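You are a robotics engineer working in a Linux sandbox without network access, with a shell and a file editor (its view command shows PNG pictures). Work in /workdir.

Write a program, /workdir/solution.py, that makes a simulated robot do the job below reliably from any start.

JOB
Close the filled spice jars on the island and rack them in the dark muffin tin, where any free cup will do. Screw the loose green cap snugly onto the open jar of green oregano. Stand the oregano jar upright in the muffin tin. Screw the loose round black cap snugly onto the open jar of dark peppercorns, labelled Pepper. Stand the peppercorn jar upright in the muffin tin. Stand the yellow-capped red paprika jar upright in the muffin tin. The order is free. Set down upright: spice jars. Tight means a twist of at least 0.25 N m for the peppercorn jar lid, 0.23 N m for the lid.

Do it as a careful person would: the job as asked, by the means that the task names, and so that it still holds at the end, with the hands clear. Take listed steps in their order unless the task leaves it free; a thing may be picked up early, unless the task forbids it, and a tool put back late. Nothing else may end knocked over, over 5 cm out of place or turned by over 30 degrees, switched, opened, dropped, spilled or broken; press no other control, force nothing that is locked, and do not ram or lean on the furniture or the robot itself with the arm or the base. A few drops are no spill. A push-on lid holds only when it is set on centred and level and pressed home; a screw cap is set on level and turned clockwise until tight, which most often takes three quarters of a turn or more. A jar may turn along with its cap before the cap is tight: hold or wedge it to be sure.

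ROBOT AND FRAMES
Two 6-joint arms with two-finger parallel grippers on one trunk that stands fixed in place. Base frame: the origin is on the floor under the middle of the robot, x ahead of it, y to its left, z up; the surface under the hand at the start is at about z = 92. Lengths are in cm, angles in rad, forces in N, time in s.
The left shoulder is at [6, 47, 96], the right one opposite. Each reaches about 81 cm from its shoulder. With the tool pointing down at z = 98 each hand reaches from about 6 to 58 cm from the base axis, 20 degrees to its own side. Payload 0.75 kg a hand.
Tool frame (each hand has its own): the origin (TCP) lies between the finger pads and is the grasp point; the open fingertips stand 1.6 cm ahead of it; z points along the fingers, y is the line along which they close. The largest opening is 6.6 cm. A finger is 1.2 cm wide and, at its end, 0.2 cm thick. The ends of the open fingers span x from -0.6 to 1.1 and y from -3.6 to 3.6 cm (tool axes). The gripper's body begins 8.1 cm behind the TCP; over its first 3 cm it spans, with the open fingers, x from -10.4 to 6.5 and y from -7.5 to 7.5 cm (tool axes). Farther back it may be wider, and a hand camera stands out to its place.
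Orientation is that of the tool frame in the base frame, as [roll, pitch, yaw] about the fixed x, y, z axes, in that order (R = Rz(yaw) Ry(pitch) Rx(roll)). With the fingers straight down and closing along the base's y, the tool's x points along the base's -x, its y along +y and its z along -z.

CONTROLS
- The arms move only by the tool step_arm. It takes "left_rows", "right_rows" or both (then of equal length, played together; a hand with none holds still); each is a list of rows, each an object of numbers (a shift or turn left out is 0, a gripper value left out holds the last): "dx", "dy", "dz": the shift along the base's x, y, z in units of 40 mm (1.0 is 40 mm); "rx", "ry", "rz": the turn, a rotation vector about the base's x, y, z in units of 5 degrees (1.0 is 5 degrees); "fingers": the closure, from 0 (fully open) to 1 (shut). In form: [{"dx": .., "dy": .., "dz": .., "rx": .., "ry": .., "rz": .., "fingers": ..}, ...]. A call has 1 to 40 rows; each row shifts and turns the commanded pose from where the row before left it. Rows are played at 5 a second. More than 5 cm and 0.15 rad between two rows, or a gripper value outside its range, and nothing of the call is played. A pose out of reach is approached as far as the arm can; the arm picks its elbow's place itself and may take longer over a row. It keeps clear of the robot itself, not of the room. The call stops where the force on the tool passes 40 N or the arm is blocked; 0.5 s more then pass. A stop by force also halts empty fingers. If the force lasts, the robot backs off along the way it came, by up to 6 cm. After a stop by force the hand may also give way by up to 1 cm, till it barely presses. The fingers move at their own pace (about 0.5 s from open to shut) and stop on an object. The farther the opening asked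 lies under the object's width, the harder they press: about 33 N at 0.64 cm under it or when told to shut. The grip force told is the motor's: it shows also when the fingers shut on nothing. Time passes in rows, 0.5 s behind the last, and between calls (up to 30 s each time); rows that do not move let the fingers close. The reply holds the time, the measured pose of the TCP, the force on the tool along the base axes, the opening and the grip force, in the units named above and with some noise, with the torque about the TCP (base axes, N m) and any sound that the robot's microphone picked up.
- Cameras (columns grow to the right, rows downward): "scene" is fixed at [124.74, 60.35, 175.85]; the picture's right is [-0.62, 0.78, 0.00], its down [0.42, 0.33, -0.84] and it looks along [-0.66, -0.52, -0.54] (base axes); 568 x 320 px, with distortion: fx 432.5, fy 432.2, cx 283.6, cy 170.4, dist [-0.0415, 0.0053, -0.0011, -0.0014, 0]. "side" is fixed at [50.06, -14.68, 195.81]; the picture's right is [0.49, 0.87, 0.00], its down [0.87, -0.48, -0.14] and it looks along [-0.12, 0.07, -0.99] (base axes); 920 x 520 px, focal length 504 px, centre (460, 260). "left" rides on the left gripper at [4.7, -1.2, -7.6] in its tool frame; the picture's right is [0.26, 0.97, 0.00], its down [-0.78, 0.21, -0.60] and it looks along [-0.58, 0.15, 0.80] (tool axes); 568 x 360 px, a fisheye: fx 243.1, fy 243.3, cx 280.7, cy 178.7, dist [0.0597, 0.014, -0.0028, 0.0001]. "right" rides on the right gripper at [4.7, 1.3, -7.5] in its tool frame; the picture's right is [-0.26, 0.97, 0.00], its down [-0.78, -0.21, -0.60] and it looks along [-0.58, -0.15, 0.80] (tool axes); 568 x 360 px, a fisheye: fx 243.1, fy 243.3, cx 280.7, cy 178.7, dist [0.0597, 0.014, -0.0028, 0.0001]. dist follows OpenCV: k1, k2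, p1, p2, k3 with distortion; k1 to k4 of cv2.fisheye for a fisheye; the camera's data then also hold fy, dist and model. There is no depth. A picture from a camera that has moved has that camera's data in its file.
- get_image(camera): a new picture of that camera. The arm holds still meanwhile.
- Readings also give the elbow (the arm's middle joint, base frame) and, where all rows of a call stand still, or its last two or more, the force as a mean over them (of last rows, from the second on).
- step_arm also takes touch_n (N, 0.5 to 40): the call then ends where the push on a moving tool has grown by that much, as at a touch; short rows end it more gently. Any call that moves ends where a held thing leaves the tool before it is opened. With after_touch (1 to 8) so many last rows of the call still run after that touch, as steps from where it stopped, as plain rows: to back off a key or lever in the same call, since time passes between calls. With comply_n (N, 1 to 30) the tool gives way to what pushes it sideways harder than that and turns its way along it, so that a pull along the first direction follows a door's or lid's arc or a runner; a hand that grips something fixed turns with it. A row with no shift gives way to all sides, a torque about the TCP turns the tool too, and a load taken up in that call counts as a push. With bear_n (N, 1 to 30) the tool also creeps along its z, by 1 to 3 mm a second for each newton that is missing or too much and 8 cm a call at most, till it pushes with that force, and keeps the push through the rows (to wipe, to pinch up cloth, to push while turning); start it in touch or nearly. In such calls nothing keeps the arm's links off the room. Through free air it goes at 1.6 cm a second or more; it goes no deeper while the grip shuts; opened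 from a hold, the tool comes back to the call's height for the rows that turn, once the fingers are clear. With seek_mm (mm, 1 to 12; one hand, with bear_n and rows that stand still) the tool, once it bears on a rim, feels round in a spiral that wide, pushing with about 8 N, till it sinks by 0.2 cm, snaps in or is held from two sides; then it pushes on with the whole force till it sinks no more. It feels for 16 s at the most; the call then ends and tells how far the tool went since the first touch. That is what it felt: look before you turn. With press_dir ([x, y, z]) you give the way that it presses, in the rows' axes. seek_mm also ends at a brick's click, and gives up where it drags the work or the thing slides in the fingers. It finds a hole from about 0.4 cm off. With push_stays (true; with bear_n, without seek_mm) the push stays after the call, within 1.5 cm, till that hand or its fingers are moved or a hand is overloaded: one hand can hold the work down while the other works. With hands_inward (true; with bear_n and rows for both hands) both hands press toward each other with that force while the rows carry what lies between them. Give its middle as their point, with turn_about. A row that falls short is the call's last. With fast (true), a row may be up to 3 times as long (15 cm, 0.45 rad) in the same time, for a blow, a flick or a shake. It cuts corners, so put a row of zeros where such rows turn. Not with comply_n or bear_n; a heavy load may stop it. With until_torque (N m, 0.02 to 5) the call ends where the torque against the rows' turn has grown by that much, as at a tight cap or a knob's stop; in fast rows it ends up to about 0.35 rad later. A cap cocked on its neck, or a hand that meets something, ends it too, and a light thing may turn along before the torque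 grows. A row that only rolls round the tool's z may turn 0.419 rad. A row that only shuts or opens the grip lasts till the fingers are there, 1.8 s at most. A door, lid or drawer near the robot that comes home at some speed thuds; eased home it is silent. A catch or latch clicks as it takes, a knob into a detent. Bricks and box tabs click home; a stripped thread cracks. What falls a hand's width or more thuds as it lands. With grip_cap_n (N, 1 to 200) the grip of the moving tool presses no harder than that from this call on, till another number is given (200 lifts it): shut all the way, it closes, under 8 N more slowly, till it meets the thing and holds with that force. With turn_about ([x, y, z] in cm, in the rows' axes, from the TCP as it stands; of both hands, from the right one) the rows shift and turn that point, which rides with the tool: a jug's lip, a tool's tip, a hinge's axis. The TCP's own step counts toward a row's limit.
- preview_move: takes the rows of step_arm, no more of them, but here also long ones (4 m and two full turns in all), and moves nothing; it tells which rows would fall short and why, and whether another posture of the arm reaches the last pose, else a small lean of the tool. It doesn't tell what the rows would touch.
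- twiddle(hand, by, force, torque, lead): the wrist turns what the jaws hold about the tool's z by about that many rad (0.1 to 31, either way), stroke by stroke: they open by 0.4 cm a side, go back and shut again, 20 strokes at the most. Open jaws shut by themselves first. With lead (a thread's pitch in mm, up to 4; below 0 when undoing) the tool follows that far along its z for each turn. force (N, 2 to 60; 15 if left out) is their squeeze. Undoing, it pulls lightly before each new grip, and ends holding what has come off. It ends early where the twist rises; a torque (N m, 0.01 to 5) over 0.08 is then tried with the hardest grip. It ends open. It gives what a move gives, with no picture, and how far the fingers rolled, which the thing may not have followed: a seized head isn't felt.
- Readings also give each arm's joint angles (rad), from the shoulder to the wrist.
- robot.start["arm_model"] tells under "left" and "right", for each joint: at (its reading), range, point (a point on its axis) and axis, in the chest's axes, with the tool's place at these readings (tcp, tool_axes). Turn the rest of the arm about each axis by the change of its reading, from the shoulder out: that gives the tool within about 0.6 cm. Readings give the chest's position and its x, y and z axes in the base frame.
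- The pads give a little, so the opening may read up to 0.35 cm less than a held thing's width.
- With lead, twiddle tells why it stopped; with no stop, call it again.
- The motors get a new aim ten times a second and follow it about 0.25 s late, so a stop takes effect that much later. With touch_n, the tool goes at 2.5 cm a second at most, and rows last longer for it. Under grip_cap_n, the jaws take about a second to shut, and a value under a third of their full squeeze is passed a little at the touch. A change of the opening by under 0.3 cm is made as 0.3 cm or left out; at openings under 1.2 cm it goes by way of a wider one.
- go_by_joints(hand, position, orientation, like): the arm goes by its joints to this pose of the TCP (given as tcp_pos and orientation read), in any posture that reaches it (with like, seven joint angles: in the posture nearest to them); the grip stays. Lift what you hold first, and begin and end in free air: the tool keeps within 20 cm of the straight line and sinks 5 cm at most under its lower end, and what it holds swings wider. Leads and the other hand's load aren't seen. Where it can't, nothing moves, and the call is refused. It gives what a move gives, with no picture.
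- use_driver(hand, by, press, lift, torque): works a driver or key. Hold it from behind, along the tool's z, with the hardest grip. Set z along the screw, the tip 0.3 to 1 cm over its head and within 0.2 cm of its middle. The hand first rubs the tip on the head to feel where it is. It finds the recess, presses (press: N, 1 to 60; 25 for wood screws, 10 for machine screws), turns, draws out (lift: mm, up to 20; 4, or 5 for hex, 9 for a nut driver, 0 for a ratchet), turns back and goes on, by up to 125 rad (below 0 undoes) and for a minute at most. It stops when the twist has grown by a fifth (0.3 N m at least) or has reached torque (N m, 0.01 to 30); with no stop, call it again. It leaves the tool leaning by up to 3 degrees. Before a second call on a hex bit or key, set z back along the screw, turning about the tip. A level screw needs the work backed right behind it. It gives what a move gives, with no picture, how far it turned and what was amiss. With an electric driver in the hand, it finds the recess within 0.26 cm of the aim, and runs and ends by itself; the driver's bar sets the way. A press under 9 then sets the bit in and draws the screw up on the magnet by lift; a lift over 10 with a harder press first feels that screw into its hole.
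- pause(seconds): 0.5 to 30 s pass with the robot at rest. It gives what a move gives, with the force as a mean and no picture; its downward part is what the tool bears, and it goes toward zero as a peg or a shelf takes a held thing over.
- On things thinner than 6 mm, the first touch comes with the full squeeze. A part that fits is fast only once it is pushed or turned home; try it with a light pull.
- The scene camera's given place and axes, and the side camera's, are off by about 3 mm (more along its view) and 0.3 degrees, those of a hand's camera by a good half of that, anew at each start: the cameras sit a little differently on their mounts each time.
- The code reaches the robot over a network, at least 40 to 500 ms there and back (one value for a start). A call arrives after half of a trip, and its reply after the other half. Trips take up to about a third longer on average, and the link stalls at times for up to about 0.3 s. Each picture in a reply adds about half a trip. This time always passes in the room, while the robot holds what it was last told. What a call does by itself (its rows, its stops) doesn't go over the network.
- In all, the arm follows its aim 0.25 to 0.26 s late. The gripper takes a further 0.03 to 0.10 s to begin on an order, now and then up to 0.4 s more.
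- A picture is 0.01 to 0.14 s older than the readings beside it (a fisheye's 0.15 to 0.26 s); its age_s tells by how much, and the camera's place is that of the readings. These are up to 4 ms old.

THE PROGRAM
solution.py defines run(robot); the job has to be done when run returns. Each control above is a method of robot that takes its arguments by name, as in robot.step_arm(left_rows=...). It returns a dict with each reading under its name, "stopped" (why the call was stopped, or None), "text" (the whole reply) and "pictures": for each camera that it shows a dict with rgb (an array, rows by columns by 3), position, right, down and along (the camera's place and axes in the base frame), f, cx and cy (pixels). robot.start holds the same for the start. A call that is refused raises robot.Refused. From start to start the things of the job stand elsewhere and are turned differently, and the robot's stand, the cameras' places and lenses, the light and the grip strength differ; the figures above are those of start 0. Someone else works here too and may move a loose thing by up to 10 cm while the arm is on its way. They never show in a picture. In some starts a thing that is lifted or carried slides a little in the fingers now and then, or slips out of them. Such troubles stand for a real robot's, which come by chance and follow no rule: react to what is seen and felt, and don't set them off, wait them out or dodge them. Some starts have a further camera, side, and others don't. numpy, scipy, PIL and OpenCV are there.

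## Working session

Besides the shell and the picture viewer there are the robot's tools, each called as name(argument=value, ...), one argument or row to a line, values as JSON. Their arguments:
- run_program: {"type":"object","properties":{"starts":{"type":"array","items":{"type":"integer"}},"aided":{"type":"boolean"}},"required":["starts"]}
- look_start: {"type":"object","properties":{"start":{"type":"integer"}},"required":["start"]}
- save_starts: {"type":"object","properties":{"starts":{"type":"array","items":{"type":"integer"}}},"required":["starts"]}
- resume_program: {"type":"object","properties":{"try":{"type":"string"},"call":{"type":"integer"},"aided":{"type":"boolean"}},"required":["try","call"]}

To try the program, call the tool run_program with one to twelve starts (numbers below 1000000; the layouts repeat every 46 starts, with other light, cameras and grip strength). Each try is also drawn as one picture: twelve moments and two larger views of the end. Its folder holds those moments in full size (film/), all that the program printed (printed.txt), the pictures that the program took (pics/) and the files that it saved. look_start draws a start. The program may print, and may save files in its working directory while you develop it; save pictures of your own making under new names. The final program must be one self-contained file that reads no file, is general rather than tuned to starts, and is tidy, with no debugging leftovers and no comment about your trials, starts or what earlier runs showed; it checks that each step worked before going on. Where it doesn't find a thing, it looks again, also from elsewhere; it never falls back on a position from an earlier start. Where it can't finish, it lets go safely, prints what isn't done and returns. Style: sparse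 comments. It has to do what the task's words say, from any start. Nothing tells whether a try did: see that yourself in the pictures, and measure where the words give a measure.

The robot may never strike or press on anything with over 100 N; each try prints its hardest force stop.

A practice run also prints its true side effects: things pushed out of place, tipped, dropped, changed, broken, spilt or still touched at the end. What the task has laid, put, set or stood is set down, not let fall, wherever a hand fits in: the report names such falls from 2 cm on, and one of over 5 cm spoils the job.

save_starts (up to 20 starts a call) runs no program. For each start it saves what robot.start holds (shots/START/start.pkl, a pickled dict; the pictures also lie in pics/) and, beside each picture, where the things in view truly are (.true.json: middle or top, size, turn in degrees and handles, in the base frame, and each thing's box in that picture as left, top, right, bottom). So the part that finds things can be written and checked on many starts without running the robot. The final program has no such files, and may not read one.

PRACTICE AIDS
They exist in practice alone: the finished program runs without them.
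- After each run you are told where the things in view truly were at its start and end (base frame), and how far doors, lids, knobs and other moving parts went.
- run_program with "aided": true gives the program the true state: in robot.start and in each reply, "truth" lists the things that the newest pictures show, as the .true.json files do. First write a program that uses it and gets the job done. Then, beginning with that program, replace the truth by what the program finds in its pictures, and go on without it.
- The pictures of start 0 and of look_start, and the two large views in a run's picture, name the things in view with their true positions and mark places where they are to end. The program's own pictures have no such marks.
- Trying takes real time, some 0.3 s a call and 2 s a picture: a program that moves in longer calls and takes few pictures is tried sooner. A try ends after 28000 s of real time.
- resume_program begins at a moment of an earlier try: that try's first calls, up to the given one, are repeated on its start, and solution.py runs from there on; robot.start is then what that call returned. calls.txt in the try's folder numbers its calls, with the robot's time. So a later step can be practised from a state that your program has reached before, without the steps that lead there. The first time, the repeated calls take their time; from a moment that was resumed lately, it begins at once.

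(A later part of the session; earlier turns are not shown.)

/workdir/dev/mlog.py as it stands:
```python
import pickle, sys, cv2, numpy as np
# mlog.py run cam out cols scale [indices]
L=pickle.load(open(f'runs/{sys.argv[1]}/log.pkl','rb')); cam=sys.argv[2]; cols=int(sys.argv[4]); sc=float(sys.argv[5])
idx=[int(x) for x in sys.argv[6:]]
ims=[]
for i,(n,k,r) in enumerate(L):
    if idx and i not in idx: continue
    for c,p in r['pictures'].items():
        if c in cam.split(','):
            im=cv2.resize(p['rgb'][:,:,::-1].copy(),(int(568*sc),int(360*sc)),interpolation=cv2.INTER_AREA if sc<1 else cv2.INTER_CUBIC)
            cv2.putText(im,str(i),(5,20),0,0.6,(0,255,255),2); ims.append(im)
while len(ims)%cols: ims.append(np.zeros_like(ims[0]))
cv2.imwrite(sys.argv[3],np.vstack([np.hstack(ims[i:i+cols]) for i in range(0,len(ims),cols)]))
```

```bash
cd /workdir; cat > dev/lib1.py <<'E'
import numpy as np, pickle, os, time
from scipy.spatial.transform import Rotation as Rot
np.set_printoptions(precision=2,suppress=True,linewidth=170)
def rv(v): return Rot.from_rotvec(v).as_matrix()
def lg(R): return Rot.from_matrix(R).as_rotvec()
def rz(a): c,s=np.cos(a),np.sin(a); return np.array([[c,-s,0],[s,c,0],[0,0,1.]])
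def ry(a): c,s=np.cos(a),np.sin(a); return np.array([[c,0,s],[0,1.,0],[-s,0,c]])
def wrap(a): return (a+np.pi)%(2*np.pi)-np.pi
def frame(az,pitch): return rz(az)@ry(np.pi/2+pitch)
D=np.radians
PLAY=np.array([.002,.014,.009,.002,.004,.002])
class Arm:
    def __init__(s,bot,name,m):
        s.b=bot; s.name=name
        P=np.array(m['point']); s.S=P[1]+[0,0,96]
        up=P[3]-P[1]; s.L=[np.linalg.norm(up),np.linalg.norm(P[5]-P[3]),np.linalg.norm(np.array(m['tcp'])-P[5])]
        s.bend=np.arccos(up[2]/s.L[0])-m['at'][1]
        g=np.sign(m['axis'][0][2]); s.sign=np.array([g,1,1,g,1,g]); s.err=np.zeros(6); s.play=np.zeros(6)
    def q(s): return np.array(s.b.last[s.name+'_joint angles'])[[0,1,3,4,5,6]]*s.sign
    def fk(s,q):
        A=rz(q[0]); e=s.S+A@ry(q[1]+s.bend)[:,2]*s.L[0]; F=A@ry(q[1]+q[2]); R=F@rz(q[3])@ry(q[4])@rz(q[5])
        return e+F[:,2]*s.L[1]+R[:,2]*s.L[2],R
    def ik(s,p,R,near):
        w=p-R[:,2]*s.L[2]-s.S; d=np.linalg.norm(w); a,b=s.L[:2]
        if d>a+b-.05: raise ValueError('reach')
        q1=np.arccos(w[2]/d)-np.arccos((a*a+d*d-b*b)/(2*a*d))-s.bend
        q2=np.arccos((d*d-a*a-b*b)/(2*a*b))+s.bend; q0=np.arctan2(w[1],w[0])
        M=(rz(q0)@ry(q1+q2)).T@R
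        t=np.array([np.arctan2(M[1,2],M[0,2]),np.arccos(np.clip(M[2,2],-1,1)),np.arctan2(M[2,1],-M[2,0])])
        u=np.array([wrap(t[0]+np.pi),-t[1],wrap(t[2]+np.pi)])
        return np.r_[q0,q1,q2,t if abs(t-near[3:]).sum()<abs(u-near[3:]).sum() else u]
    def read(s): return np.array(s.b.last[s.name+'_tcp_pos']),Rot.from_euler('xyz',s.b.last[s.name+'_orientation']).as_matrix()
    def pose(s):
        q=s.q(); p0,R0=s.fk(q); p1,R1=s.fk(q+s.err); p,R=s.read()
        return p1+p-p0,R1@R0.T@R
    def az(s,p): return np.arctan2(p[1]-s.S[1],p[0]-s.S[0])
    def move(s,p,R=None,step=2.5,turn=.1,hold=0,**k):
        p0,R0=s.pose(); p=np.array(p,float); R=R0 if R is None else R; w=lg(R@R0.T)
        n=int(max(1,np.ceil(np.linalg.norm(p-p0)/step),np.ceil(np.linalg.norm(w)/turn)))
        q=s.ik(p0,R0,s.q()); c=q-s.err+s.play; rows=[]
        for i in range(1,n+1):
            t=i/n; q1=s.ik(p0+(p-p0)*t,rv(w*t)@R0,q); d=q1-q
            s.play=np.clip(s.play+np.where(abs(d)>.0008,np.sign(d),0),-PLAY,PLAY)
            c1=q1-s.err+s.play; (a,A),(b,B)=s.fk(c),s.fk(c1)
            rows.append(dict(zip(['dx','dy','dz','rx','ry','rz'],map(float,[*(b-a)/4,*np.degrees(lg(B@A.T))/5])))); q,c=q1,c1
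        rows+=[{}]*hold
        for i in range(0,len(rows),40):
            r=s.b.call('step_arm',**{s.name+'_rows':rows[i:i+40]},**k)
            if r['stopped']: break
        return r
    def settle(s,p,R,tol=.1,n=8,v=False):
        for i in range(n):
            a,A=s.pose(); e=p-a; w=np.degrees(lg(R@A.T))
            if v: print('  settle',i,e,w,(s.ik(p,R,s.q())-s.ik(a,A,s.q()))*1000)
            if np.linalg.norm(e)<tol and np.linalg.norm(w)<.5: break
            s.move(p,R)
    def goto(s,p,R,v=False,**k):
        p=np.array(p,float); s.move(p,R,**k); s.settle(p,R,v=v)
    def grip(s,f,n=2,**k): return s.b.call('step_arm',**{s.name+'_rows':[{'fingers':f}]+[{}]*n},**k)
    def info(s):
        l=s.b.last; p,R=s.pose()
        return f"{s.name[0]} p{p} z{R[:,2]} F{l[s.name+'_ft_force']} M{l[s.name+'_moment']} open {l[s.name+'_opening']} gf {l[s.name+'_gripper_force']} q{s.q()}"
class Bot:
    def __init__(s,robot,am=None):
        s.r=robot; s.last=robot.start; s.log=[('start',{},robot.start)]
        am=am or robot.start['arm_model']
        s.L=Arm(s,'left',am['left']); s.R=Arm(s,'right',am['right']); s.truth=robot.start.get('truth')
    def call(s,name,**k):
        r=getattr(s.r,name)(**k)
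        if 'left_tcp_pos' in r: s.last=r
        s.truth=r.get('truth') or s.truth
        s.log.append((name,dict(k,state={a:b for a,b in s.last.items() if a not in('pictures','truth','text','arm_model')}),r))
        for l in r['text'].split('\n'):
            if not l.startswith(('left_','right_','chest','clock','taken')) and 'joints allow' not in l: print('#%d'%(len(s.log)-1),name,l)
        return r
    def look(s,c): return s.call('get_image',camera=c)
    def save(s): pickle.dump(s.log,open('log.pkl','wb'))
    def tr(s,near,rad=6):
        s.look('side')
        return [(t['name'][-3:],t['centre'],t['yaw'],t['tilt']) for t in s.truth if 'size' in t and np.hypot(*(np.array(t['centre'][:2])-near[:2]))<rad]
def cal0(b):
    b.L.err=D([0.41,-0.02,0.1,-1.85,0.53,-0.57])*b.L.sign; b.R.err=D([-0.36,0.09,0.35,2.02,-0.75,0.17])*b.R.sign
E
cat > dev/e2.py <<'E'
def run(robot):
    b=Bot(robot); cal0(b); L,R=b.L,b.R
    try:
        R.move([25,-30,114],frame(D(40),D(90)))
        cap=np.array([35,5,92.]); F=frame(L.az(cap),D(90))
        L.goto(cap+[0,0,12],F,v=True); b.look('left')
        p0=L.pose()[0]
        for t in (2,5,10): b.call('pause',seconds=t); print('creep',L.pose()[0]-p0,b.last['left_ft_force'])
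        L.goto(cap+[0,0,6],F,v=True); b.look('left')
        L.goto(cap+[0,0,3.5],F,v=True); b.look('left')
        L.goto(cap+[0,0,2.1],F,v=True); b.look('left')
        L.grip(1); print(L.info()); b.look('left'); print(b.tr(cap))
        L.goto(cap+[0,0,16],F); print(L.info()); b.look('left'); print(b.tr(cap))
        jar=np.array([40.9,16.2,92]); F=frame(L.az(jar),D(90))
        L.goto(jar+[0,0,17],F); b.look('left'); print(b.tr(jar))
        L.goto(jar+[0,0,14.5],F); b.look('left'); print(b.tr(jar))
        L.goto(jar+[0,0,13],F); b.look('left'); print(b.tr(jar)); print(len(b.log)-1)
    finally: b.save()
E
cat dev/lib1.py dev/e2.py > solution.py
```

```text
(no output)
```

run_program(
  starts=[0],
  aided=true,
)

```text
start 0: the program ran to its end; ended at 64 s after 57 calls; force stops 0; side effects: spice/cap is still touched; picture: runs/006_start0/film.png
truly, at the start (base frame, cm): spice jar middle [40.9, 16.2, 97.0], turned 44.0 degrees; muffin tin middle [63.3, 3.1, 93.6], turned -97.0 degrees; peppercorn jar middle [38.6, -15.5, 98.1], turned 143.0 degrees; spice jar middle [37.6, -23.7, 97.0], turned 14.0 degrees; lid middle [37.6, -23.7, 101.4], turned 14.0 degrees; lid middle [35.0, 5.0, 92.9], turned -90.0 degrees; peppercorn jar lid middle [35.0, -9.0, 93.1], turned -90.0 degrees; left island drawer middle [46.4, 21.0, 77.6], slid to 0.0 (shut 0.0, open 37.0)
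truly, at the end (base frame, cm): spice jar middle [40.9, 16.2, 97.0], turned 44.0 degrees; muffin tin middle [63.3, 3.1, 93.6], turned -97.0 degrees; peppercorn jar middle [38.6, -15.5, 98.1], turned 143.0 degrees; spice jar middle [37.6, -23.7, 97.0], turned 14.0 degrees; lid middle [40.7, 16.1, 103.9], turned -76.0 degrees; lid middle [37.6, -23.7, 101.4], turned 14.0 degrees; peppercorn jar lid middle [35.0, -9.0, 93.1], turned -90.0 degrees; middle island drawer middle [46.4, -33.0, 77.6], slid to 0.0 (shut 0.0, open 37.0)
truly, parts that move: left island drawer slides from 0 (shut) to 370 (open) mm: 0 at the start, 0 to 0 on the way, 0 at the end; middle island drawer slides from 0 (shut) to 370 (open) mm: 0 at the start, 0 to 0 on the way, 0 at the end; grill dial turns from 0 (shut) to 230 (open) degrees: 0 at the start, 0 to 0 on the way, 0 at the end
  settle 0 [-0.03 -0.18  0.34] [-0.29 -1.54 -0.23] [ -9.96 -11.29   7.78  19.57 -16.02  -1.65]
  settle 1 [ 0.02 -0.03  0.71] [-0.43 -0.44  0.17] [ -0.69  -1.58 -21.56   1.96  12.58  -3.22]
  settle 2 [ 0.05 -0.02 -0.01] [0.14 0.24 0.16] [  1.48   7.77 -13.34  -2.13  10.06  -1.75]
creep [-0.02 -0.04  0.27] [-0.8, 1.8, -8.3]
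creep [-0.03 -0.09  0.51] [1.8, -2.9, -3.7]
creep [-0.07 -0.08  0.78] [4.5, -6.2, -0.8]
  settle 0 [ 0.04 -0.17  0.57] [-0.9  -0.44 -0.08] [-0.31 -8.45 -4.71 -2.61 -4.11  1.11]
  settle 1 [-0.11  0.09  0.25] [-0.18 -0.07 -0.07] [-0.5  -9.15  7.11 -0.77 -1.29  0.82]
  settle 2 [ 0.02  0.04 -0.01] [ 0.25  0.03 -0.17] [-0.11  2.54 -3.94  2.11  5.25  2.91]
  settle 0 [ 0.12 -0.06  0.06] [ 0.35  0.08 -0.07] [  0.48   9.39 -17.96   2.3   14.4    1.46]
  settle 1 [ 0.    0.02 -0.51] [ 0.25  0.01 -0.  ] [ -0.66   4.36   9.65   2.25 -10.31  -0.81]
  settle 2 [-0.11 -0.14 -0.11] [-0.07  0.28 -0.04] [-1.5   4.17 -3.55 -4.7   1.04 -0.42]
  settle 3 [-0.04  0.07 -0.08] [-0.3  -0.3   0.05] [ -0.4   -9.08  18.03   1.37 -16.3   -1.3 ]
  settle 4 [0.07 0.01 0.56] [-0.35 -0.34  0.2 ] [ 0.67 -7.62 -5.88  1.46  5.14 -2.91]
  settle 5 [ 0.02 -0.    0.01] [0.06 0.08 0.2 ] [ 0.57  1.98 -3.89 -0.64  3.53 -2.83]
  settle 0 [ 0.08 -0.07 -0.06] [ 0.09  0.24 -0.01] [  1.42   7.51 -11.02  -2.6    7.25   1.88]
  settle 1 [-0.07 -0.   -0.49] [ 0.35  0.08 -0.14] [-2.14  5.65  6.83  2.37 -6.67  0.1 ]
  settle 2 [ 0.01 -0.11  0.24] [ 0.16 -0.07  0.06] [ -2.02   3.7  -14.34   2.57  12.27  -3.48]
  settle 3 [-0.08  0.01 -0.29] [-0.07  0.27  0.08] [ 0.52  0.65  8.52 -4.63 -7.49 -0.29]
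  settle 4 [0.02 0.05 0.11] [ 0.13 -0.01 -0.01] [ 0.23 -0.26 -3.13  1.46  5.17  0.24]
  settle 5 [0.01 0.09 0.01] [ 0.04 -0.08 -0.02] [ 0.5  -2.91  4.81  1.47 -2.11  0.71]
l p[35.    4.89 94.13] z[-0. -0. -1.] F[-13.2, 17.2, -0.1] M[-0.32, -0.13, 0.0] open 3.8 gf 32.7 q[-0.96  0.58  1.12 -0.03  1.44 -0.01]
[('lid', [34.9, 4.9, 92.9], -90.0, 0)]
l p[ 35.04   4.95 108.01] z[-0. -0. -1.] F[16.5, -22.6, 10.6] M[0.24, 0.28, -0.11] open 3.8 gf 32.6 q[-0.96  0.72  0.38 -0.04  2.03 -0.01]
[('lid', [34.8, 4.9, 106.8], -90.0, 0)]
[('jar', [40.9, 16.2, 97.0], 44.0, 0), ('lid', [40.6, 16.1, 107.9], -75.0, 0)]
[('jar', [40.9, 16.2, 97.0], 44.0, 0), ('lid', [40.7, 16.0, 105.2], -76.0, 0)]
[('jar', [40.9, 16.2, 97.0], 44.0, 0), ('lid', [40.7, 16.1, 103.9], -76.0, 0)]
57
```

```bash
cd /workdir; cat > dev/lag2.py <<'E'
import sys; sys.path.insert(0,'dev')
from lib1 import *
from scipy.optimize import least_squares
class Fake: pass
def jac(a,q):
    p,R=a.fk(q); J=np.zeros((6,6))
    for j in range(6):
        d=np.zeros(6); d[j]=1e-5; p1,R1=a.fk(q+d); J[:,j]=np.r_[(p1-p)/100,lg(R1@R.T)]/1e-5
    return J
rows=[]
for run,h in (('006_start0','left'),('005_start0','left')):
    L=pickle.load(open(f'runs/{run}/log.pkl','rb')); b=Fake(); b.last=L[0][2]; a=Arm(b,h,L[0][2]['arm_model'][h])
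    p,R=a.read(); R=frame(0,np.pi/2); p=p+[0,0,.1]
    for n,k,r in L[1:]:
        for w in k.get(h+'_rows',[]):
            p=p+4*np.array([w.get(x,0) for x in('dx','dy','dz')]); R=rv(D(5)*np.array([w.get(x,0) for x in('rx','ry','rz')]))@R
        if h+'_ft_force' not in r: continue
        b.last=r; q=a.q()
        try: lag=a.ik(p,R,q)-q
        except ValueError: continue
        if q[2]<.6 or abs(q[4])<.5: continue
        J=jac(a,q); F=np.array(r[h+'_ft_force']); M=np.array(r[h+'_moment'])
        rows.append((lag,J.T@np.r_[F,M],J[:3].T@F,J[3:].T@M,q,run,F))
        if run[2]=='6' and len(rows)<24: print(n[:5],lag*1000,'|',J[:3,:3].T@F,(J[3:].T@M)[3:])
lag,t1,t2,t3,q=[np.array([r[i] for r in rows]) for i in range(5)]
X=np.c_[t1,np.ones(len(q))]
for j in range(6):
    c=np.linalg.lstsq(X,lag[:,j]*1000,rcond=None)[0]; print(j,c,'sd %.1f res %.1f'%(lag[:,j].std()*1000,(X@c-lag[:,j]*1000).std()))
E
python3 dev/lag2.py
```

```text
step_ [  0.04 -11.01  12.39   0.   -17.79  -1.96] | [0.1  1.2  2.62] [-0.11 -0.21  0.06]
step_ [ -3.4   -1.26   3.53   4.85 -27.22   1.8 ] | [-0.51  2.83  6.21] [ 0.12  0.38 -0.04]
step_ [ -8.53 -30.58  -0.21   9.72 -14.54  -6.02] | [ 0.45 -2.89 -7.37] [-0.1   0.38  0.01]
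step_ [ -7.29 -21.3  -32.74   9.95   3.19  -9.05] | [0.19 4.42 3.1 ] [-0.16 -0.38  0.06]
pause [ -5.29 -19.3  -27.74   9.95   0.19  -9.05] | [0.18 4.09 2.72] [-0.11 -0.33  0.07]
pause [ -5.29 -18.3  -23.74   8.95   0.19  -9.05] | [-0.07  2.19  0.65] [-0.09 -0.21  0.03]
pause [ -4.29 -14.3  -20.74   8.95  -1.81  -9.05] | [ 0.12  1.08 -0.76] [-0.05 -0.12  0.06]
step_ [  0.2    1.79  -1.19   6.58 -15.9   -8.28] | [ 0.15 -2.88 -3.64] [-0.04  0.27 -0.01]
step_ [ -2.09 -32.5  -15.51   0.99 -14.61  -3.32] | [0.17 3.08 1.84] [0.04 0.32 0.05]
step_ [ -0.59 -30.03  -2.24   4.15  -8.69  -2.54] | [-0.   -2.15 -7.25] [0.11 0.33 0.02]
step_ [ -0.65   1.54 -10.82  10.13  -0.82   0.25] | [ 0.1  -2.96 -3.76] [-0.13  0.32 -0.03]
step_ [ -2.13   9.94 -23.27  12.35   1.05   0.98] | [-0.22  3.36  7.15] [-0.08 -0.32 -0.06]
step_ [-2.82 11.54 -7.55  7.69 -6.52 -4.01] | [ 0.05 -3.04 -3.02] [-0.11  0.33 -0.  ]
step_ [ -8.27   4.15  -8.72   4.05 -13.33  -6.5 ] | [0.29 3.17 7.11] [ 0.12 -0.33 -0.03]
step_ [ -6.77 -32.53   5.81   9.62 -19.5   -8.04] | [ 0.65 -1.75 -6.92] [-0.1   0.35 -0.  ]
step_ [ -6.14 -30.06 -19.5    9.25  -5.99 -10.87] | [0.18 3.96 2.75] [-0.12 -0.16  0.01]
step_ [-5.59  4.99 -9.41  7.61 -7.48 -9.07] | [ 0.44 -3.2  -4.23] [-0.06  0.33  0.03]
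step_ [ -2.14   9.14 -18.28   5.85  -8.07  -5.25] | [-0.56  2.67  6.78] [ 0.09 -0.34 -0.06]
step_ [-10.23  14.2  -16.73  12.14  -1.85 -10.09] | [ 0.47 -3.04 -3.18] [-0.04  0.32 -0.04]
step_ [ -8.26  13.89 -24.52   7.9   -2.02 -12.36] | [-0.03  2.72  6.77] [-0.13 -0.31  0.03]
step_ [ -7.78  13.96  -9.27   4.24  -5.72 -12.89] | [-0.24 -3.23 -3.14] [ 0.06  0.37 -0.01]
step_ [ -7.53  10.23 -23.12   9.71   0.68 -12.45] | [-0.29  3.15  7.08] [-0.09 -0.32  0.02]
step_ [ -7.53  10.23 -21.12   9.71  -0.32 -12.45] | [-0.63  0.44  5.16] [-0.08 -0.34  0.01]
0 [-8.96 -1.48  1.2  26.6  -1.27 56.23 -7.47] sd 6.4 res 5.8
1 [  8.94  -6.08   0.43 -20.39   6.42  -4.99  -6.92] sd 14.7 res 4.9
2 [   2.76    2.73   -5.47  -21.53    4.37 -124.35    2.27] sd 16.0 res 13.1
3 [  4.44   0.53  -0.76 -13.44   0.95  -0.01   6.53] sd 2.9 res 2.7
4 [  3.01  -0.92   1.89  -6.68  -1.35  42.17 -13.07] sd 7.5 res 6.8
5 [-8.93 -1.45  1.63 28.62 -1.98 20.44 -9.12] sd 6.2 res 5.7
```

```bash
cd /workdir; python3 dev/mlog.py 006_start0 left dev/m1.png 3 1
```

```text
(no output)
```

View /workdir/dev/m1.png

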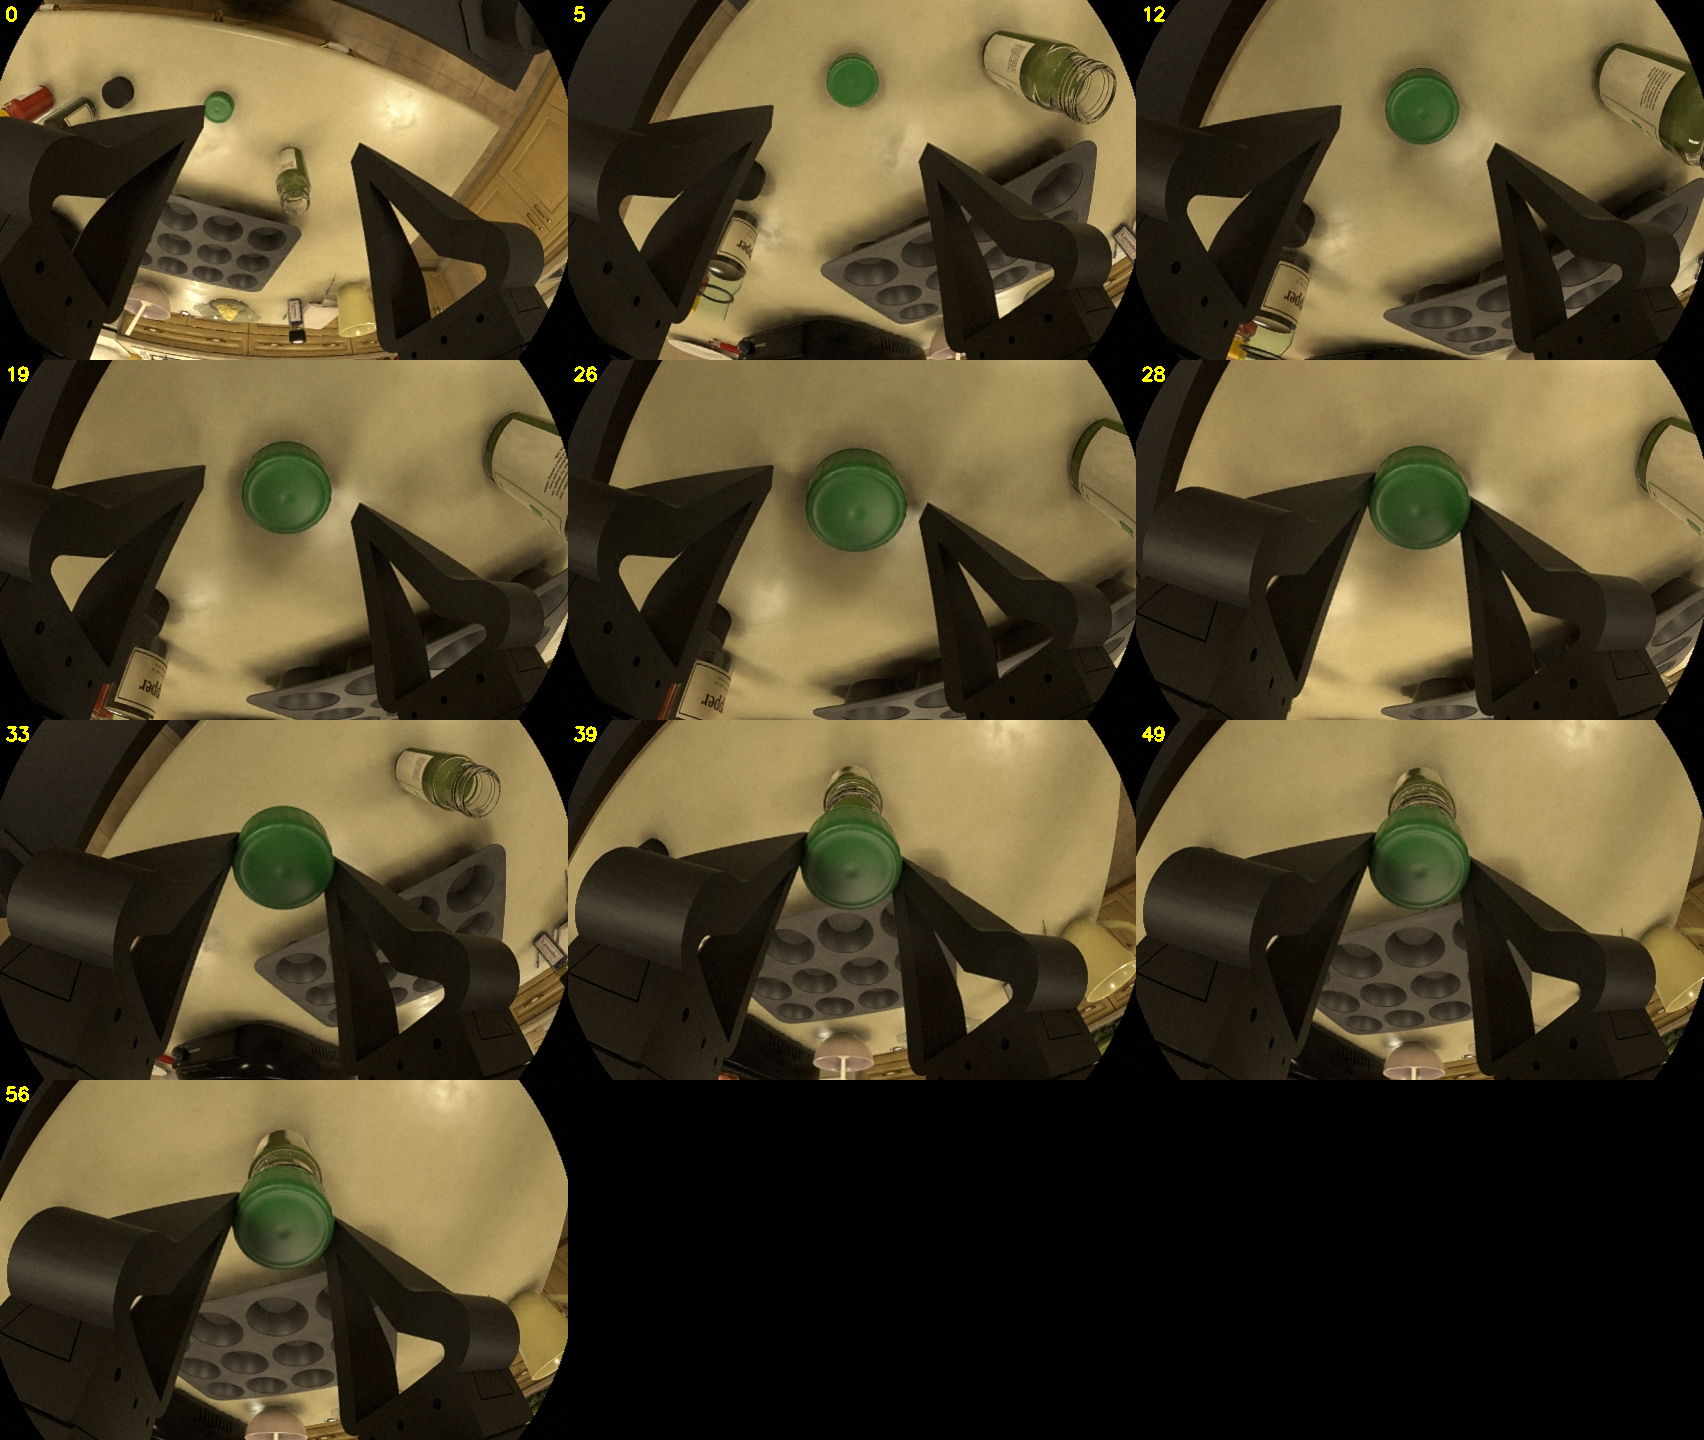

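```bash
cd /workdir; cat > dev/e3.py <<'E'
def run(robot):
    b=Bot(robot); L,R=b.L,b.R
    def jstep(d,n=1,hold=0):
        c=L.q(); (a,A),(p,B)=L.fk(c),L.fk(c+np.array(d)/1000)
        row=dict(zip(['dx','dy','dz','rx','ry','rz'],map(float,[*(p-a)/4/n,*np.degrees(lg(B@A.T))/5/n])))
        r=b.call('step_arm',left_rows=[row]*n+[{}]*hold)
        q=L.q(); F=np.array(r['left_ft_force']); p,Rr=L.read(); w=p-Rr[:,2]*20
        t=np.array([-np.sin(q[0]),np.cos(q[0]),0]); e=L.S+rz(q[0])@ry(q[1]+L.bend)[:,2]*L.L[0]
        tau=np.array([np.cross(w-L.S,F)[2],np.cross(w-L.S,F)@t,np.cross(w-e,F)@t])/100
        print(' '.join('%3d'%x for x in d),'->',' '.join('%3.0f'%x for x in (q-c)*1000),'| tau',tau,'M %.2f'%(np.array(r['left_moment'])@t))
    try:
        R.move([25,-35,114],frame(D(40),D(90)))
        p=np.array([31,22,110.]); L.move(p,frame(L.az(p),D(90)))
        for j,st in ((1,8),(2,8)):
            for sg in (1,-1):
                for i in range(6):
                    d=[0]*6; d[j]=sg*st; jstep(d)
        for j,st in ((0,5),(4,5)):
            for sg in (1,-1):
                for i in range(4):
                    d=[0]*6; d[j]=sg*st; jstep(d)
        for d,n in (([0,30,0,0,0,0],1),([0,-30,0,0,0,0],1),([0,30,0,0,0,0],4),([0,-30,0,0,0,0],4),([0,0,30,0,0,0],1),([0,0,-30,0,0,0],1),([0,0,30,0,0,0],4),([0,0,-30,0,0,0],4)): jstep(d,n); jstep([0]*6)
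    finally: b.save()
E
cat dev/lib1.py dev/e3.py > solution.py
```

```text
(no output)
```

run_program(
  starts=[0],
)

```text
start 0: the program ran to its end; ended at 56 s after 58 calls; force stops 0; side effects: none; picture: runs/007_start0/film.png
truly, at the start (base frame, cm): spice jar middle [40.9, 16.2, 97.0], turned 44.0 degrees; muffin tin middle [63.3, 3.1, 93.6], turned -97.0 degrees; peppercorn jar middle [38.6, -15.5, 98.1], turned 143.0 degrees; spice jar middle [37.6, -23.7, 97.0], turned 14.0 degrees; lid middle [37.6, -23.7, 101.4], turned 14.0 degrees; lid middle [35.0, 5.0, 92.9], turned -90.0 degrees; peppercorn jar lid middle [35.0, -9.0, 93.1], turned -90.0 degrees; left island drawer middle [46.4, 21.0, 77.6], slid to 0.0 (shut 0.0, open 37.0)
truly, at the end (base frame, cm): spice jar middle [40.9, 16.2, 97.0], turned 44.0 degrees; muffin tin middle [63.3, 3.1, 93.6], turned -97.0 degrees; peppercorn jar middle [38.6, -15.5, 98.1], turned 143.0 degrees; spice jar middle [37.6, -23.7, 97.0], turned 14.0 degrees; lid middle [37.6, -23.7, 101.4], turned 14.0 degrees; lid middle [35.0, 5.0, 92.9], turned -90.0 degrees; peppercorn jar lid middle [35.0, -9.0, 93.1], turned -90.0 degrees; left island drawer middle [46.4, 21.0, 77.6], slid to 0.0 (shut 0.0, open 37.0); middle island drawer middle [46.4, -33.0, 77.6], slid to 0.0 (shut 0.0, open 37.0); grill dial middle [60.7, -51.3, 97.3], turned to 0.0 degrees (shut 0.0, open 230.0)
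truly, parts that move: left island drawer slides from 0 (shut) to 370 (open) mm: 0 at the start, 0 to 0 on the way, 0 at the end; middle island drawer slides from 0 (shut) to 370 (open) mm: 0 at the start, 0 to 0 on the way, 0 at the end; grill dial turns from 0 (shut) to 230 (open) degrees: 0 at the start, 0 to 0 on the way, 0 at the end
   0   0   0 ->   9   0   0  -2   0   0 | tau [-0.44  1.27  1.25] M 0.17
  5   0   0   0   0   0 ->   5   0  -2   0   0   4 | tau [-0.36  1.15  1.34] M 0.03
 -5   0   0   0   0   0 ->   0   0   0  -1   0   0 | tau [0.14 1.49 1.15] M 0.01
 -5   0   0   0   0   0 ->  -7   0   0   1   0  -2 | tau [0.43 0.67 0.74] M 0.31
 -5   0   0   0   0   0 ->  -5   0   0   0  -2  -2 | tau [ 0.33  1.48 -0.34] M 0.36
 -5   0   0   0   0   0 ->  -6   0  -2   0   2   0 | tau [0.13 1.33 2.61] M -0.33
  0   0   0   0   5   0 ->   0   0   0  -1   2   0 | tau [-0.05  1.48  0.25] M -0.11
  0   0   0   0   5   0 ->   0   0   0   0   0   0 | tau [ 0.07  2.29 -0.32] M -0.07
  0   0   0   0   5   0 ->   2  -2   0   0   8   0 | tau [-0.01  2.02  1.49] M -0.32
  0   0   0   0   5   0 ->   0   0   0   0   0   0 | tau [-0.43  1.75 -0.95] M -0.01
  0   0   0   0  -5   0 ->   0   0   0   0   0   0 | tau [-0.08  1.25 -0.24] M -0.04
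  0   0   0   0  -5   0 ->   0   0   0   0   2   0 | tau [-0.01  0.91  2.34] M -0.36
  0   0   0   0  -5   0 ->   0   0   0   1  -3   0 | tau [0.31 0.45 0.62] M 0.28
  0   0   0   0  -5   0 ->  -3   0  -2   2  -6   0 | tau [ 0.07  1.33 -0.28] M 0.33
  0  30   0   0   0   0 ->  -2   9   0   0  -3   0 | tau [-0.28 -1.59 -0.04] M 0.04
  0   0   0   0   0   0 ->   0   1   0   0   0   0 | tau [ 0.12 -1.43  0.05] M 0.01
  0 -30   0   0   0   0 ->   2   0   0  -2   0   0 | tau [-0.05  2.52  1.16] M -0.35
  0   0   0   0   0   0 ->   0  -1   0  -1   0   0 | tau [-0.3   2.95  1.31] M -0.33
  0  30   0   0   0   0 ->   0   0   0   1  -2   0 | tau [-0.06 -1.04 -1.25] M 0.30
  0   0   0   0   0   0 ->   0   0   2   0   0   0 | tau [-0.11 -1.34 -1.67] M 0.35
  0 -30   0   0   0   0 ->  -2  -2   0   2   0  -1 | tau [-0.24  2.6  -1.24] M 0.16
  0   0   0   0   0   0 ->   0   0   0   0   0   0 | tau [-0.09  2.6  -1.13] M 0.17
  0   0  30   0   0   0 ->   0  -2  28   0  -2   1 | tau [ 0.07  2.48 -2.15] M 0.36
  0   0   0   0   0   0 ->   0   0   2   0   0   0 | tau [-0.23  2.6  -1.88] M 0.34
  0   0 -30   0   0   0 ->   0   0 -16   0   0  -1 | tau [-0.04  2.26  2.24] M 0.16
  0   0   0   0   0   0 ->   0  -2  -2   0   0   0 | tau [-0.05  2.61  2.23] M 0.07
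  0   0  30   0   0   0 ->   2   0  18  -2  -1   1 | tau [-0.06  2.81 -1.72] M 0.35
  0   0   0   0   0   0 ->   0   0   2   0   0   0 | tau [-0.25  2.56 -1.05] M 0.17
  0   0 -30   0   0   0 ->   0  -1 -18   0   0   0 | tau [0.51 2.25 2.38] M 0.01
  0   0   0   0   0   0 ->   0   0   0   0   0   0 | tau [0.46 2.47 2.32] M 0.03
```

```bash
cd /workdir; head -27 runs/007_start0/printed.txt
```

```text
  0   8   0   0   0   0 ->   6  -1  14  -2 -10   4 | tau [-0.26  1.72 -1.32] M -0.00
  0   8   0   0   0   0 ->   0   0   1   0  -2   0 | tau [-0.08  0.54 -0.79] M -0.03
  0   8   0   0   0   0 ->   0   0   4   0  -3   0 | tau [ 0.07 -0.09 -1.36] M 0.15
  0   8   0   0   0   0 ->   0   0   0   0   1   0 | tau [-0.14 -1.23 -1.84] M 0.36
  0   8   0   0   0   0 ->   0   6   0   0   0   0 | tau [ 0.04 -1.89 -0.9 ] M 0.22
  0   8   0   0   0   0 ->   0   9   0   0  -1   0 | tau [-0.13 -1.7  -0.35] M 0.17
  0  -8   0   0   0   0 ->   0   0   0   0   3   0 | tau [-0.41 -0.97  1.73] M -0.34
  0  -8   0   0   0   0 ->   1   0   0  -1   2   1 | tau [0.08 0.8  0.82] M 0.18
  0  -8   0   0   0   0 ->   0   0   0   1   0   0 | tau [0.46 1.36 0.08] M 0.37
  0  -8   0   0   0   0 ->   0   0  -2   0   2   0 | tau [0.25 2.33 2.62] M -0.34
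  0  -8   0   0   0   0 ->   0  -3   0   0   0   0 | tau [-0.04  3.07  2.01] M -0.32
  0  -8   0   0   0   0 ->   0 -11  -2   2   0   0 | tau [0.45 2.2  0.39] M 0.20
  0   0   8   0   0   0 ->   2  -3   2  -3  -2   0 | tau [-0.22  2.28 -2.03] M 0.27
  0   0   8   0   0   0 ->   0  -2  12   3  -4   0 | tau [ 0.2   2.45 -2.03] M 0.35
  0   0   8   0   0   0 ->   0   0   6  -2   0   0 | tau [-0.07  2.69 -1.74] M 0.13
  0   0   8   0   0   0 ->   0   0   3  -1   2   6 | tau [-0.06  2.47 -1.29] M -0.35
  0   0   8   0   0   0 ->   2   0  11   0   0   1 | tau [-0.42  1.66 -1.94] M 0.21
  0   0   8   0   0   0 ->   0  -2   7   0   0   0 | tau [-0.04  2.53 -1.28] M -0.22
  0   0  -8   0   0   0 ->  -2   0   0   3   0  -1 | tau [0.31 1.52 0.69] M -0.27
  0   0  -8   0   0   0 ->   0   0  -2  -3   0   0 | tau [0.03 1.46 2.38] M -0.13
  0   0  -8   0   0   0 ->   0   0  -7   1   0   0 | tau [0.22 1.53 2.19] M 0.14
  0   0  -8   0   0   0 ->  -3   0  -9   0   0  -2 | tau [0.45 1.71 2.46] M -0.25
  0   0  -8   0   0   0 ->   0   0  -9   0   2   0 | tau [-0.    1.26  2.19] M 0.04
  0   0  -8   0   0   0 ->   0   0  -7   0   0   0 | tau [0.27 1.46 2.23] M 0.14
  5   0   0   0   0   0 ->   0   0   0   2   0  -2 | tau [0.02 1.29 1.95] M -0.03
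  5   0   0   0   0   0 ->   5  -1  -1   0   0  -2 | tau [-0.29  1.74  2.57] M -0.19
  5   0   0   0   0   0 ->   9   0   0  -2   0   0 | tau [-0.44  1.27  1.25] M 0.17
```

```bash
cd /workdir; python3 - <<'E'
import re
s=open('dev/lib1.py').read()
s=s.replace("PLAY=np.array([.002,.014,.009,.002,.004,.002])","PLAY=np.array([.002,.016,.006,.002,.004,.002])\nSTIFF=np.array([150,130,330,1e9,70,1e9])")
s=s.replace("    def move(s,p,R=None","""    def slack(s):
        l=s.b.last; q=s.q(); F=np.array(l.get(s.name+'_mean force',l[s.name+'_ft_force']))/100; M=np.array(l[s.name+'_moment'])
        p,R=s.fk(q); w=p-R[:,2]*s.L[2]; t=rz(q[0])[:,1]; e=s.S+rz(q[0])@ry(q[1]+s.bend)[:,2]*s.L[0]
        a5=(rz(q[0])@ry(q[1]+q[2])@rz(q[3]))[:,1]
        tau=np.array([np.cross(w-s.S,F)[2],np.cross(w-s.S,F)@t-.35,np.cross(w-e,F)@t,0,M@a5,0])
        return np.where(STIFF<1e8,np.clip(-tau/STIFF,-PLAY,PLAY),s.play)
    def move(s,p,R=None""")
s=s.replace("q=s.ik(p0,R0,s.q()); c=","s.play=s.slack(); q=s.ik(p0,R0,s.q()); c=")
s=s.replace("abs(d)>.0008","abs(d)>.0015")
s=s.replace("        am=am or robot.start['arm_model']","        am=am or robot.start.get('arm_model') or pickle.load(open('/workdir/shots/0/start.pkl','rb'))['arm_model']")
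s=s.replace("        s.look('side')\n","        s.call('pause',seconds=.5)\n        s.look('side')\n")
s=s.replace("tol=.1,n=8","tol=.12,n=8")
open('dev/lib1.py','w').write(s)
E
cat > dev/e4.py <<'E'
def run(robot):
    b=Bot(robot); cal0(b); L,R=b.L,b.R
    b.call('pause',seconds=.5)
    jar=np.array([40.9,16.2,92]); F=frame(L.az(jar),D(90))
    def show(t): print(t,L.info(),'\n    ',b.tr(jar))
    try:
        show('start')
        for z in (12.5,12,11.5,11,10.5):
            L.move(jar+[.2,.1,z],F); show(z)
        b.call('step_arm',left_rows=[{}]*6,bear_n=6); show('bear')
        b.look('left')
        for i in range(4):
            b.call('step_arm',left_rows=[{'rz':-1.5}]*4,bear_n=6,until_torque=.3); show('turn')
        for i in range(3):
            b.call('twiddle',hand='left',by=2.0,force=15,torque=.35,lead=3); show('twiddle')
        b.look('left')
    finally: b.save()
E
cat dev/lib1.py dev/e4.py > solution.py; tail -3 runs/006_start0/calls.txt
```

```text
55 63.5 s step_arm
56 63.7 s get_image
57 63.9 s get_image
```

resume_program(
  try="006_start0",
  call=57,
  aided=true,
)

```text
start 0: the program ran to its end; ended at 203 s after 44 calls; force stops 0; side effects: none; picture: runs/008_start0/film.png
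truly, at the start (base frame, cm): spice jar middle [40.9, 16.2, 97.0], turned 44.0 degrees; muffin tin middle [63.3, 3.1, 93.6], turned -97.0 degrees; peppercorn jar middle [38.6, -15.5, 98.1], turned 143.0 degrees; spice jar middle [37.6, -23.7, 97.0], turned 14.0 degrees; lid middle [37.6, -23.7, 101.4], turned 14.0 degrees; lid middle [35.0, 5.0, 92.9], turned -90.0 degrees; peppercorn jar lid middle [35.0, -9.0, 93.1], turned -90.0 degrees; left island drawer middle [46.4, 21.0, 77.6], slid to 0.0 (shut 0.0, open 37.0)
truly, at the end (base frame, cm): spice jar middle [41.1, 17.0, 97.0], turned 7.0 degrees; muffin tin middle [63.3, 3.1, 93.6], turned -97.0 degrees; peppercorn jar middle [38.6, -15.5, 98.1], turned 143.0 degrees; spice jar middle [37.6, -23.7, 97.0], turned 14.0 degrees; lid middle [41.1, 17.0, 101.6], turned 136.0 degrees; lid middle [37.6, -23.7, 101.4], turned 14.0 degrees; peppercorn jar lid middle [35.0, -9.0, 93.1], turned -90.0 degrees; middle island drawer middle [46.4, -33.0, 77.6], slid to 0.0 (shut 0.0, open 37.0)
truly, parts that move: left island drawer slides from 0 (shut) to 370 (open) mm: 0 at the start, 0 to 0 on the way, 0 at the end; middle island drawer slides from 0 (shut) to 370 (open) mm: 0 at the start, 0 to 0 on the way, 0 at the end; grill dial turns from 0 (shut) to 230 (open) degrees: 0 at the start, 0 to 0 on the way, 0 at the end
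.0, 0), ('lid', [41.0, 16.2, 101.8], -76.0, 0)]
10.5 l p[ 41.05  16.35 102.87] z[ 0.01 -0.   -1.  ] F[11.5, -9.4, 6.5] M[-0.03, 0.14, -0.05] open 3.8 gf 32.7 q[-0.71  0.37  1.16 -0.03  1.59 -0.01] 
     [('jar', [40.9, 16.2, 97.0], 44.0, 1), ('lid', [40.9, 16.2, 101.8], -76.0, 1)]
bear l p[ 41.01  16.37 102.87] z[ 0.02 -0.01 -1.  ] F[12.4, -10.7, 14.8] M[0.32, 0.45, -0.03] open 3.8 gf 33.0 q[-0.71  0.36  1.18 -0.03  1.57 -0.01] 
     [('jar', [40.9, 16.2, 97.0], 44.0, 1), ('lid', [40.8, 16.2, 101.8], -76.0, 1)]
turn l p[ 40.69  16.29 102.88] z[-0.   -0.02 -1.  ] F[-6.3, 3.7, 1.9] M[0.01, -0.22, 0.1] open 3.8 gf 33.4 q[-0.71  0.36  1.18 -0.05  1.58  0.51] 
     [('jar', [40.6, 16.2, 97.0], 16.0, 0), ('lid', [40.6, 16.3, 101.8], -105.0, 0)]
turn l p[ 40.58  16.29 102.84] z[-0.01 -0.02 -1.  ] F[-4.4, 0.8, 17.1] M[0.38, 0.21, 0.09] open 3.8 gf 32.6 q[-0.71  0.36  1.18 -0.06  1.58  1.04] 
     [('jar', [40.7, 16.2, 97.0], 10.0, 0), ('lid', [40.7, 16.2, 101.7], -135.0, 0)]
turn l p[ 40.47  16.32 102.8 ] z[-0.02 -0.01 -1.  ] F[-13.2, 10.9, 12.8] M[-0.13, -0.04, 0.1] open 3.8 gf 33.3 q[-0.71  0.37  1.17 -0.06  1.6   1.55] 
     [('jar', [40.7, 16.2, 97.0], 10.0, 0), ('lid', [40.7, 16.2, 101.7], -165.0, 0)]
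turn l p[ 40.5   16.27 102.78] z[-0.02  0.02 -1.  ] F[-14.9, 12.4, 10.7] M[-0.33, -0.15, 0.06] open 3.8 gf 33.0 q[-0.72  0.38  1.15 -0.03  1.63  2.07] 
     [('jar', [40.8, 16.1, 97.0], 8.0, 1), ('lid', [40.9, 16.1, 101.7], 165.0, 1)]
#35 twiddle fingers rolled: 0.576
#35 twiddle strokes: 4
twiddle l p[ 40.41  15.98 103.  ] z[-0.06  0.07 -1.  ] F[9.5, -7.8, 0.7] M[0.04, 0.1, -0.09] open 6.6 gf 0.1 q[-0.73  0.45  1.04 -0.02  1.73  3.06] 
     [('jar', [40.4, 16.2, 97.0], 6.0, 0), ('lid', [40.4, 16.2, 101.6], 135.0, 0)]
#38 twiddle stopped: the force on the tool changed by as much as was asked; the commanded pose is now the measured one
#38 twiddle fingers rolled: 0.017
#38 twiddle strokes: 1
twiddle l p[ 40.34  15.62 107.36] z[-0.04  0.07 -1.  ] F[-8.8, 8.6, -11.0] M[-0.17, -0.34, 0.08] open 6.6 gf 0.1 q[-0.74  0.47  0.85 -0.01  1.88  3.06] 
     [('jar', [41.1, 17.0, 97.0], 7.0, 0), ('lid', [41.1, 17.0, 101.6], 136.0, 0)]
#41 twiddle fingers rolled: 0.0
#41 twiddle strokes: 0
#41 twiddle stopped: the jaws are shut, and hold nothing
twiddle l p[ 40.2   15.52 107.47] z[-0.04  0.07 -1.  ] F[4.5, -2.7, 1.0] M[0.01, 0.15, -0.04] open 0.0 gf 19.6 q[-0.75  0.47  0.85 -0.01  1.88  3.06] 
     [('jar', [41.1, 17.0, 97.0], 7.0, 0), ('lid', [41.1, 17.0, 101.6], 136.0, 0)]
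```

```bash
cd /workdir; head -12 runs/008_start0/printed.txt | cut -c1-200; cat > dev/e5.py <<'E'
def run(robot):
    b=Bot(robot); cal0(b); L,R=b.L,b.R
    b.call('pause',seconds=.5)
    jar=np.array([40.9,16.2,92]); F=frame(L.az(jar),D(90))
    def show(t):
        p,Q=L.pose(); l=b.last
        print(t,p,Q[:2,2],'Fz',l['left_ft_force'][2],'Mz',l['left_moment'][2],'q7 %.2f'%L.q()[5],l['left_opening'],[(x[1],x[2],x[3]) for x in b.tr(jar)])
    try:
        L.goto(jar+[.2,.1,13],F@rz(-1.5))
        for z in (12.4,11.8,11.2,10.7):
            L.move(jar+[.2,.1,z],F@rz(-1.5))
        b.call('step_arm',left_rows=[{}]*6,bear_n=10); show('bear')
        for k in range(3):
            for i in range(4):
                r=b.call('step_arm',left_rows=[{'rz':-1.5}]*6,bear_n=[12,20,28][k],until_torque=.35); show('turn')
                if r['stopped']: break
            if k==2: break
            p=L.pose()[0]
            L.grip(.25); show('open')
            L.goto(p+[0,0,0.0],F@rz(-1.5)); L.grip(1); show('regrip')
        b.look('left')
    finally: b.save()
E
cat dev/lib1.py dev/e5.py > solution.py
```

```text
start l p[ 40.89  16.25 105.  ] z[ 0. -0. -1.] F[2.0, -1.1, 5.4] M[0.27, 0.2, -0.03] open 3.8 gf 33.1 q[-0.72  0.38  1.08 -0.03  1.67 -0.01] 
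     [('jar', [40.9, 16.2, 97.0], 44.0, 0), ('lid', [40.7, 16.1, 103.7], -76.0, 0)]
12.5 l p[ 41.04  16.25 104.51] z[ 0. -0. -1.] F[2.3, -3.1, 7.4] M[0.28, 0.21, 0.03] open 3.8 gf 33.6 q[-0.71  0.38  1.09 -0.03  1.66 -0.01] 
     [('jar', [40.9, 16.2, 97.0], 44.0, 0), ('lid', [40.9, 16.1, 103.3], -76.0, 0)]
12 l p[ 41.04  16.31 103.76] z[-0.  0. -1.] F[-2.9, 0.9, 0.8] M[0.0, -0.17, 0.03] open 3.8 gf 33.0 q[-0.71  0.38  1.11 -0.03  1.64 -0.  ] 
     [('jar', [40.9, 16.2, 97.0], 44.0, 0), ('lid', [40.8, 16.2, 102.6], -76.0, 0)]
11.5 l p[ 41.14  16.24 103.44] z[ 0.  0. -1.] F[15.2, -14.2, 7.1] M[0.18, 0.29, -0.08] open 3.8 gf 32.7 q[-0.71  0.38  1.12 -0.03  1.62 -0.  ] 
     [('jar', [40.9, 16.2, 97.0], 44.0, 0), ('lid', [41.0, 16.1, 102.3], -76.0, 0)]
11 l p[ 41.17  16.35 102.88] z[-0. -0. -1.] F[17.3, -16.2, 7.5] M[0.35, 0.18, -0.03] open 3.8 gf 33.0 q[-0.71  0.38  1.15 -0.04  1.6  -0.  ] 
     [('jar', [41.0, 16.2, 97.0], 44.0, 0), ('lid', [41.0, 16.2, 101.8], -76.0, 0)]
10.5 l p[ 41.05  16.35 102.87] z[ 0.01 -0.   -1.  ] F[11.5, -9.4, 6.5] M[-0.03, 0.14, -0.05] open 3.8 gf 32.7 q[-0.71  0.37  1.16 -0.03  1.59 -0.01] 
     [('jar', [40.9, 16.2, 97.0], 44.0, 1), ('lid', [40.9, 16.2, 101.8], -76.0, 1)]
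```

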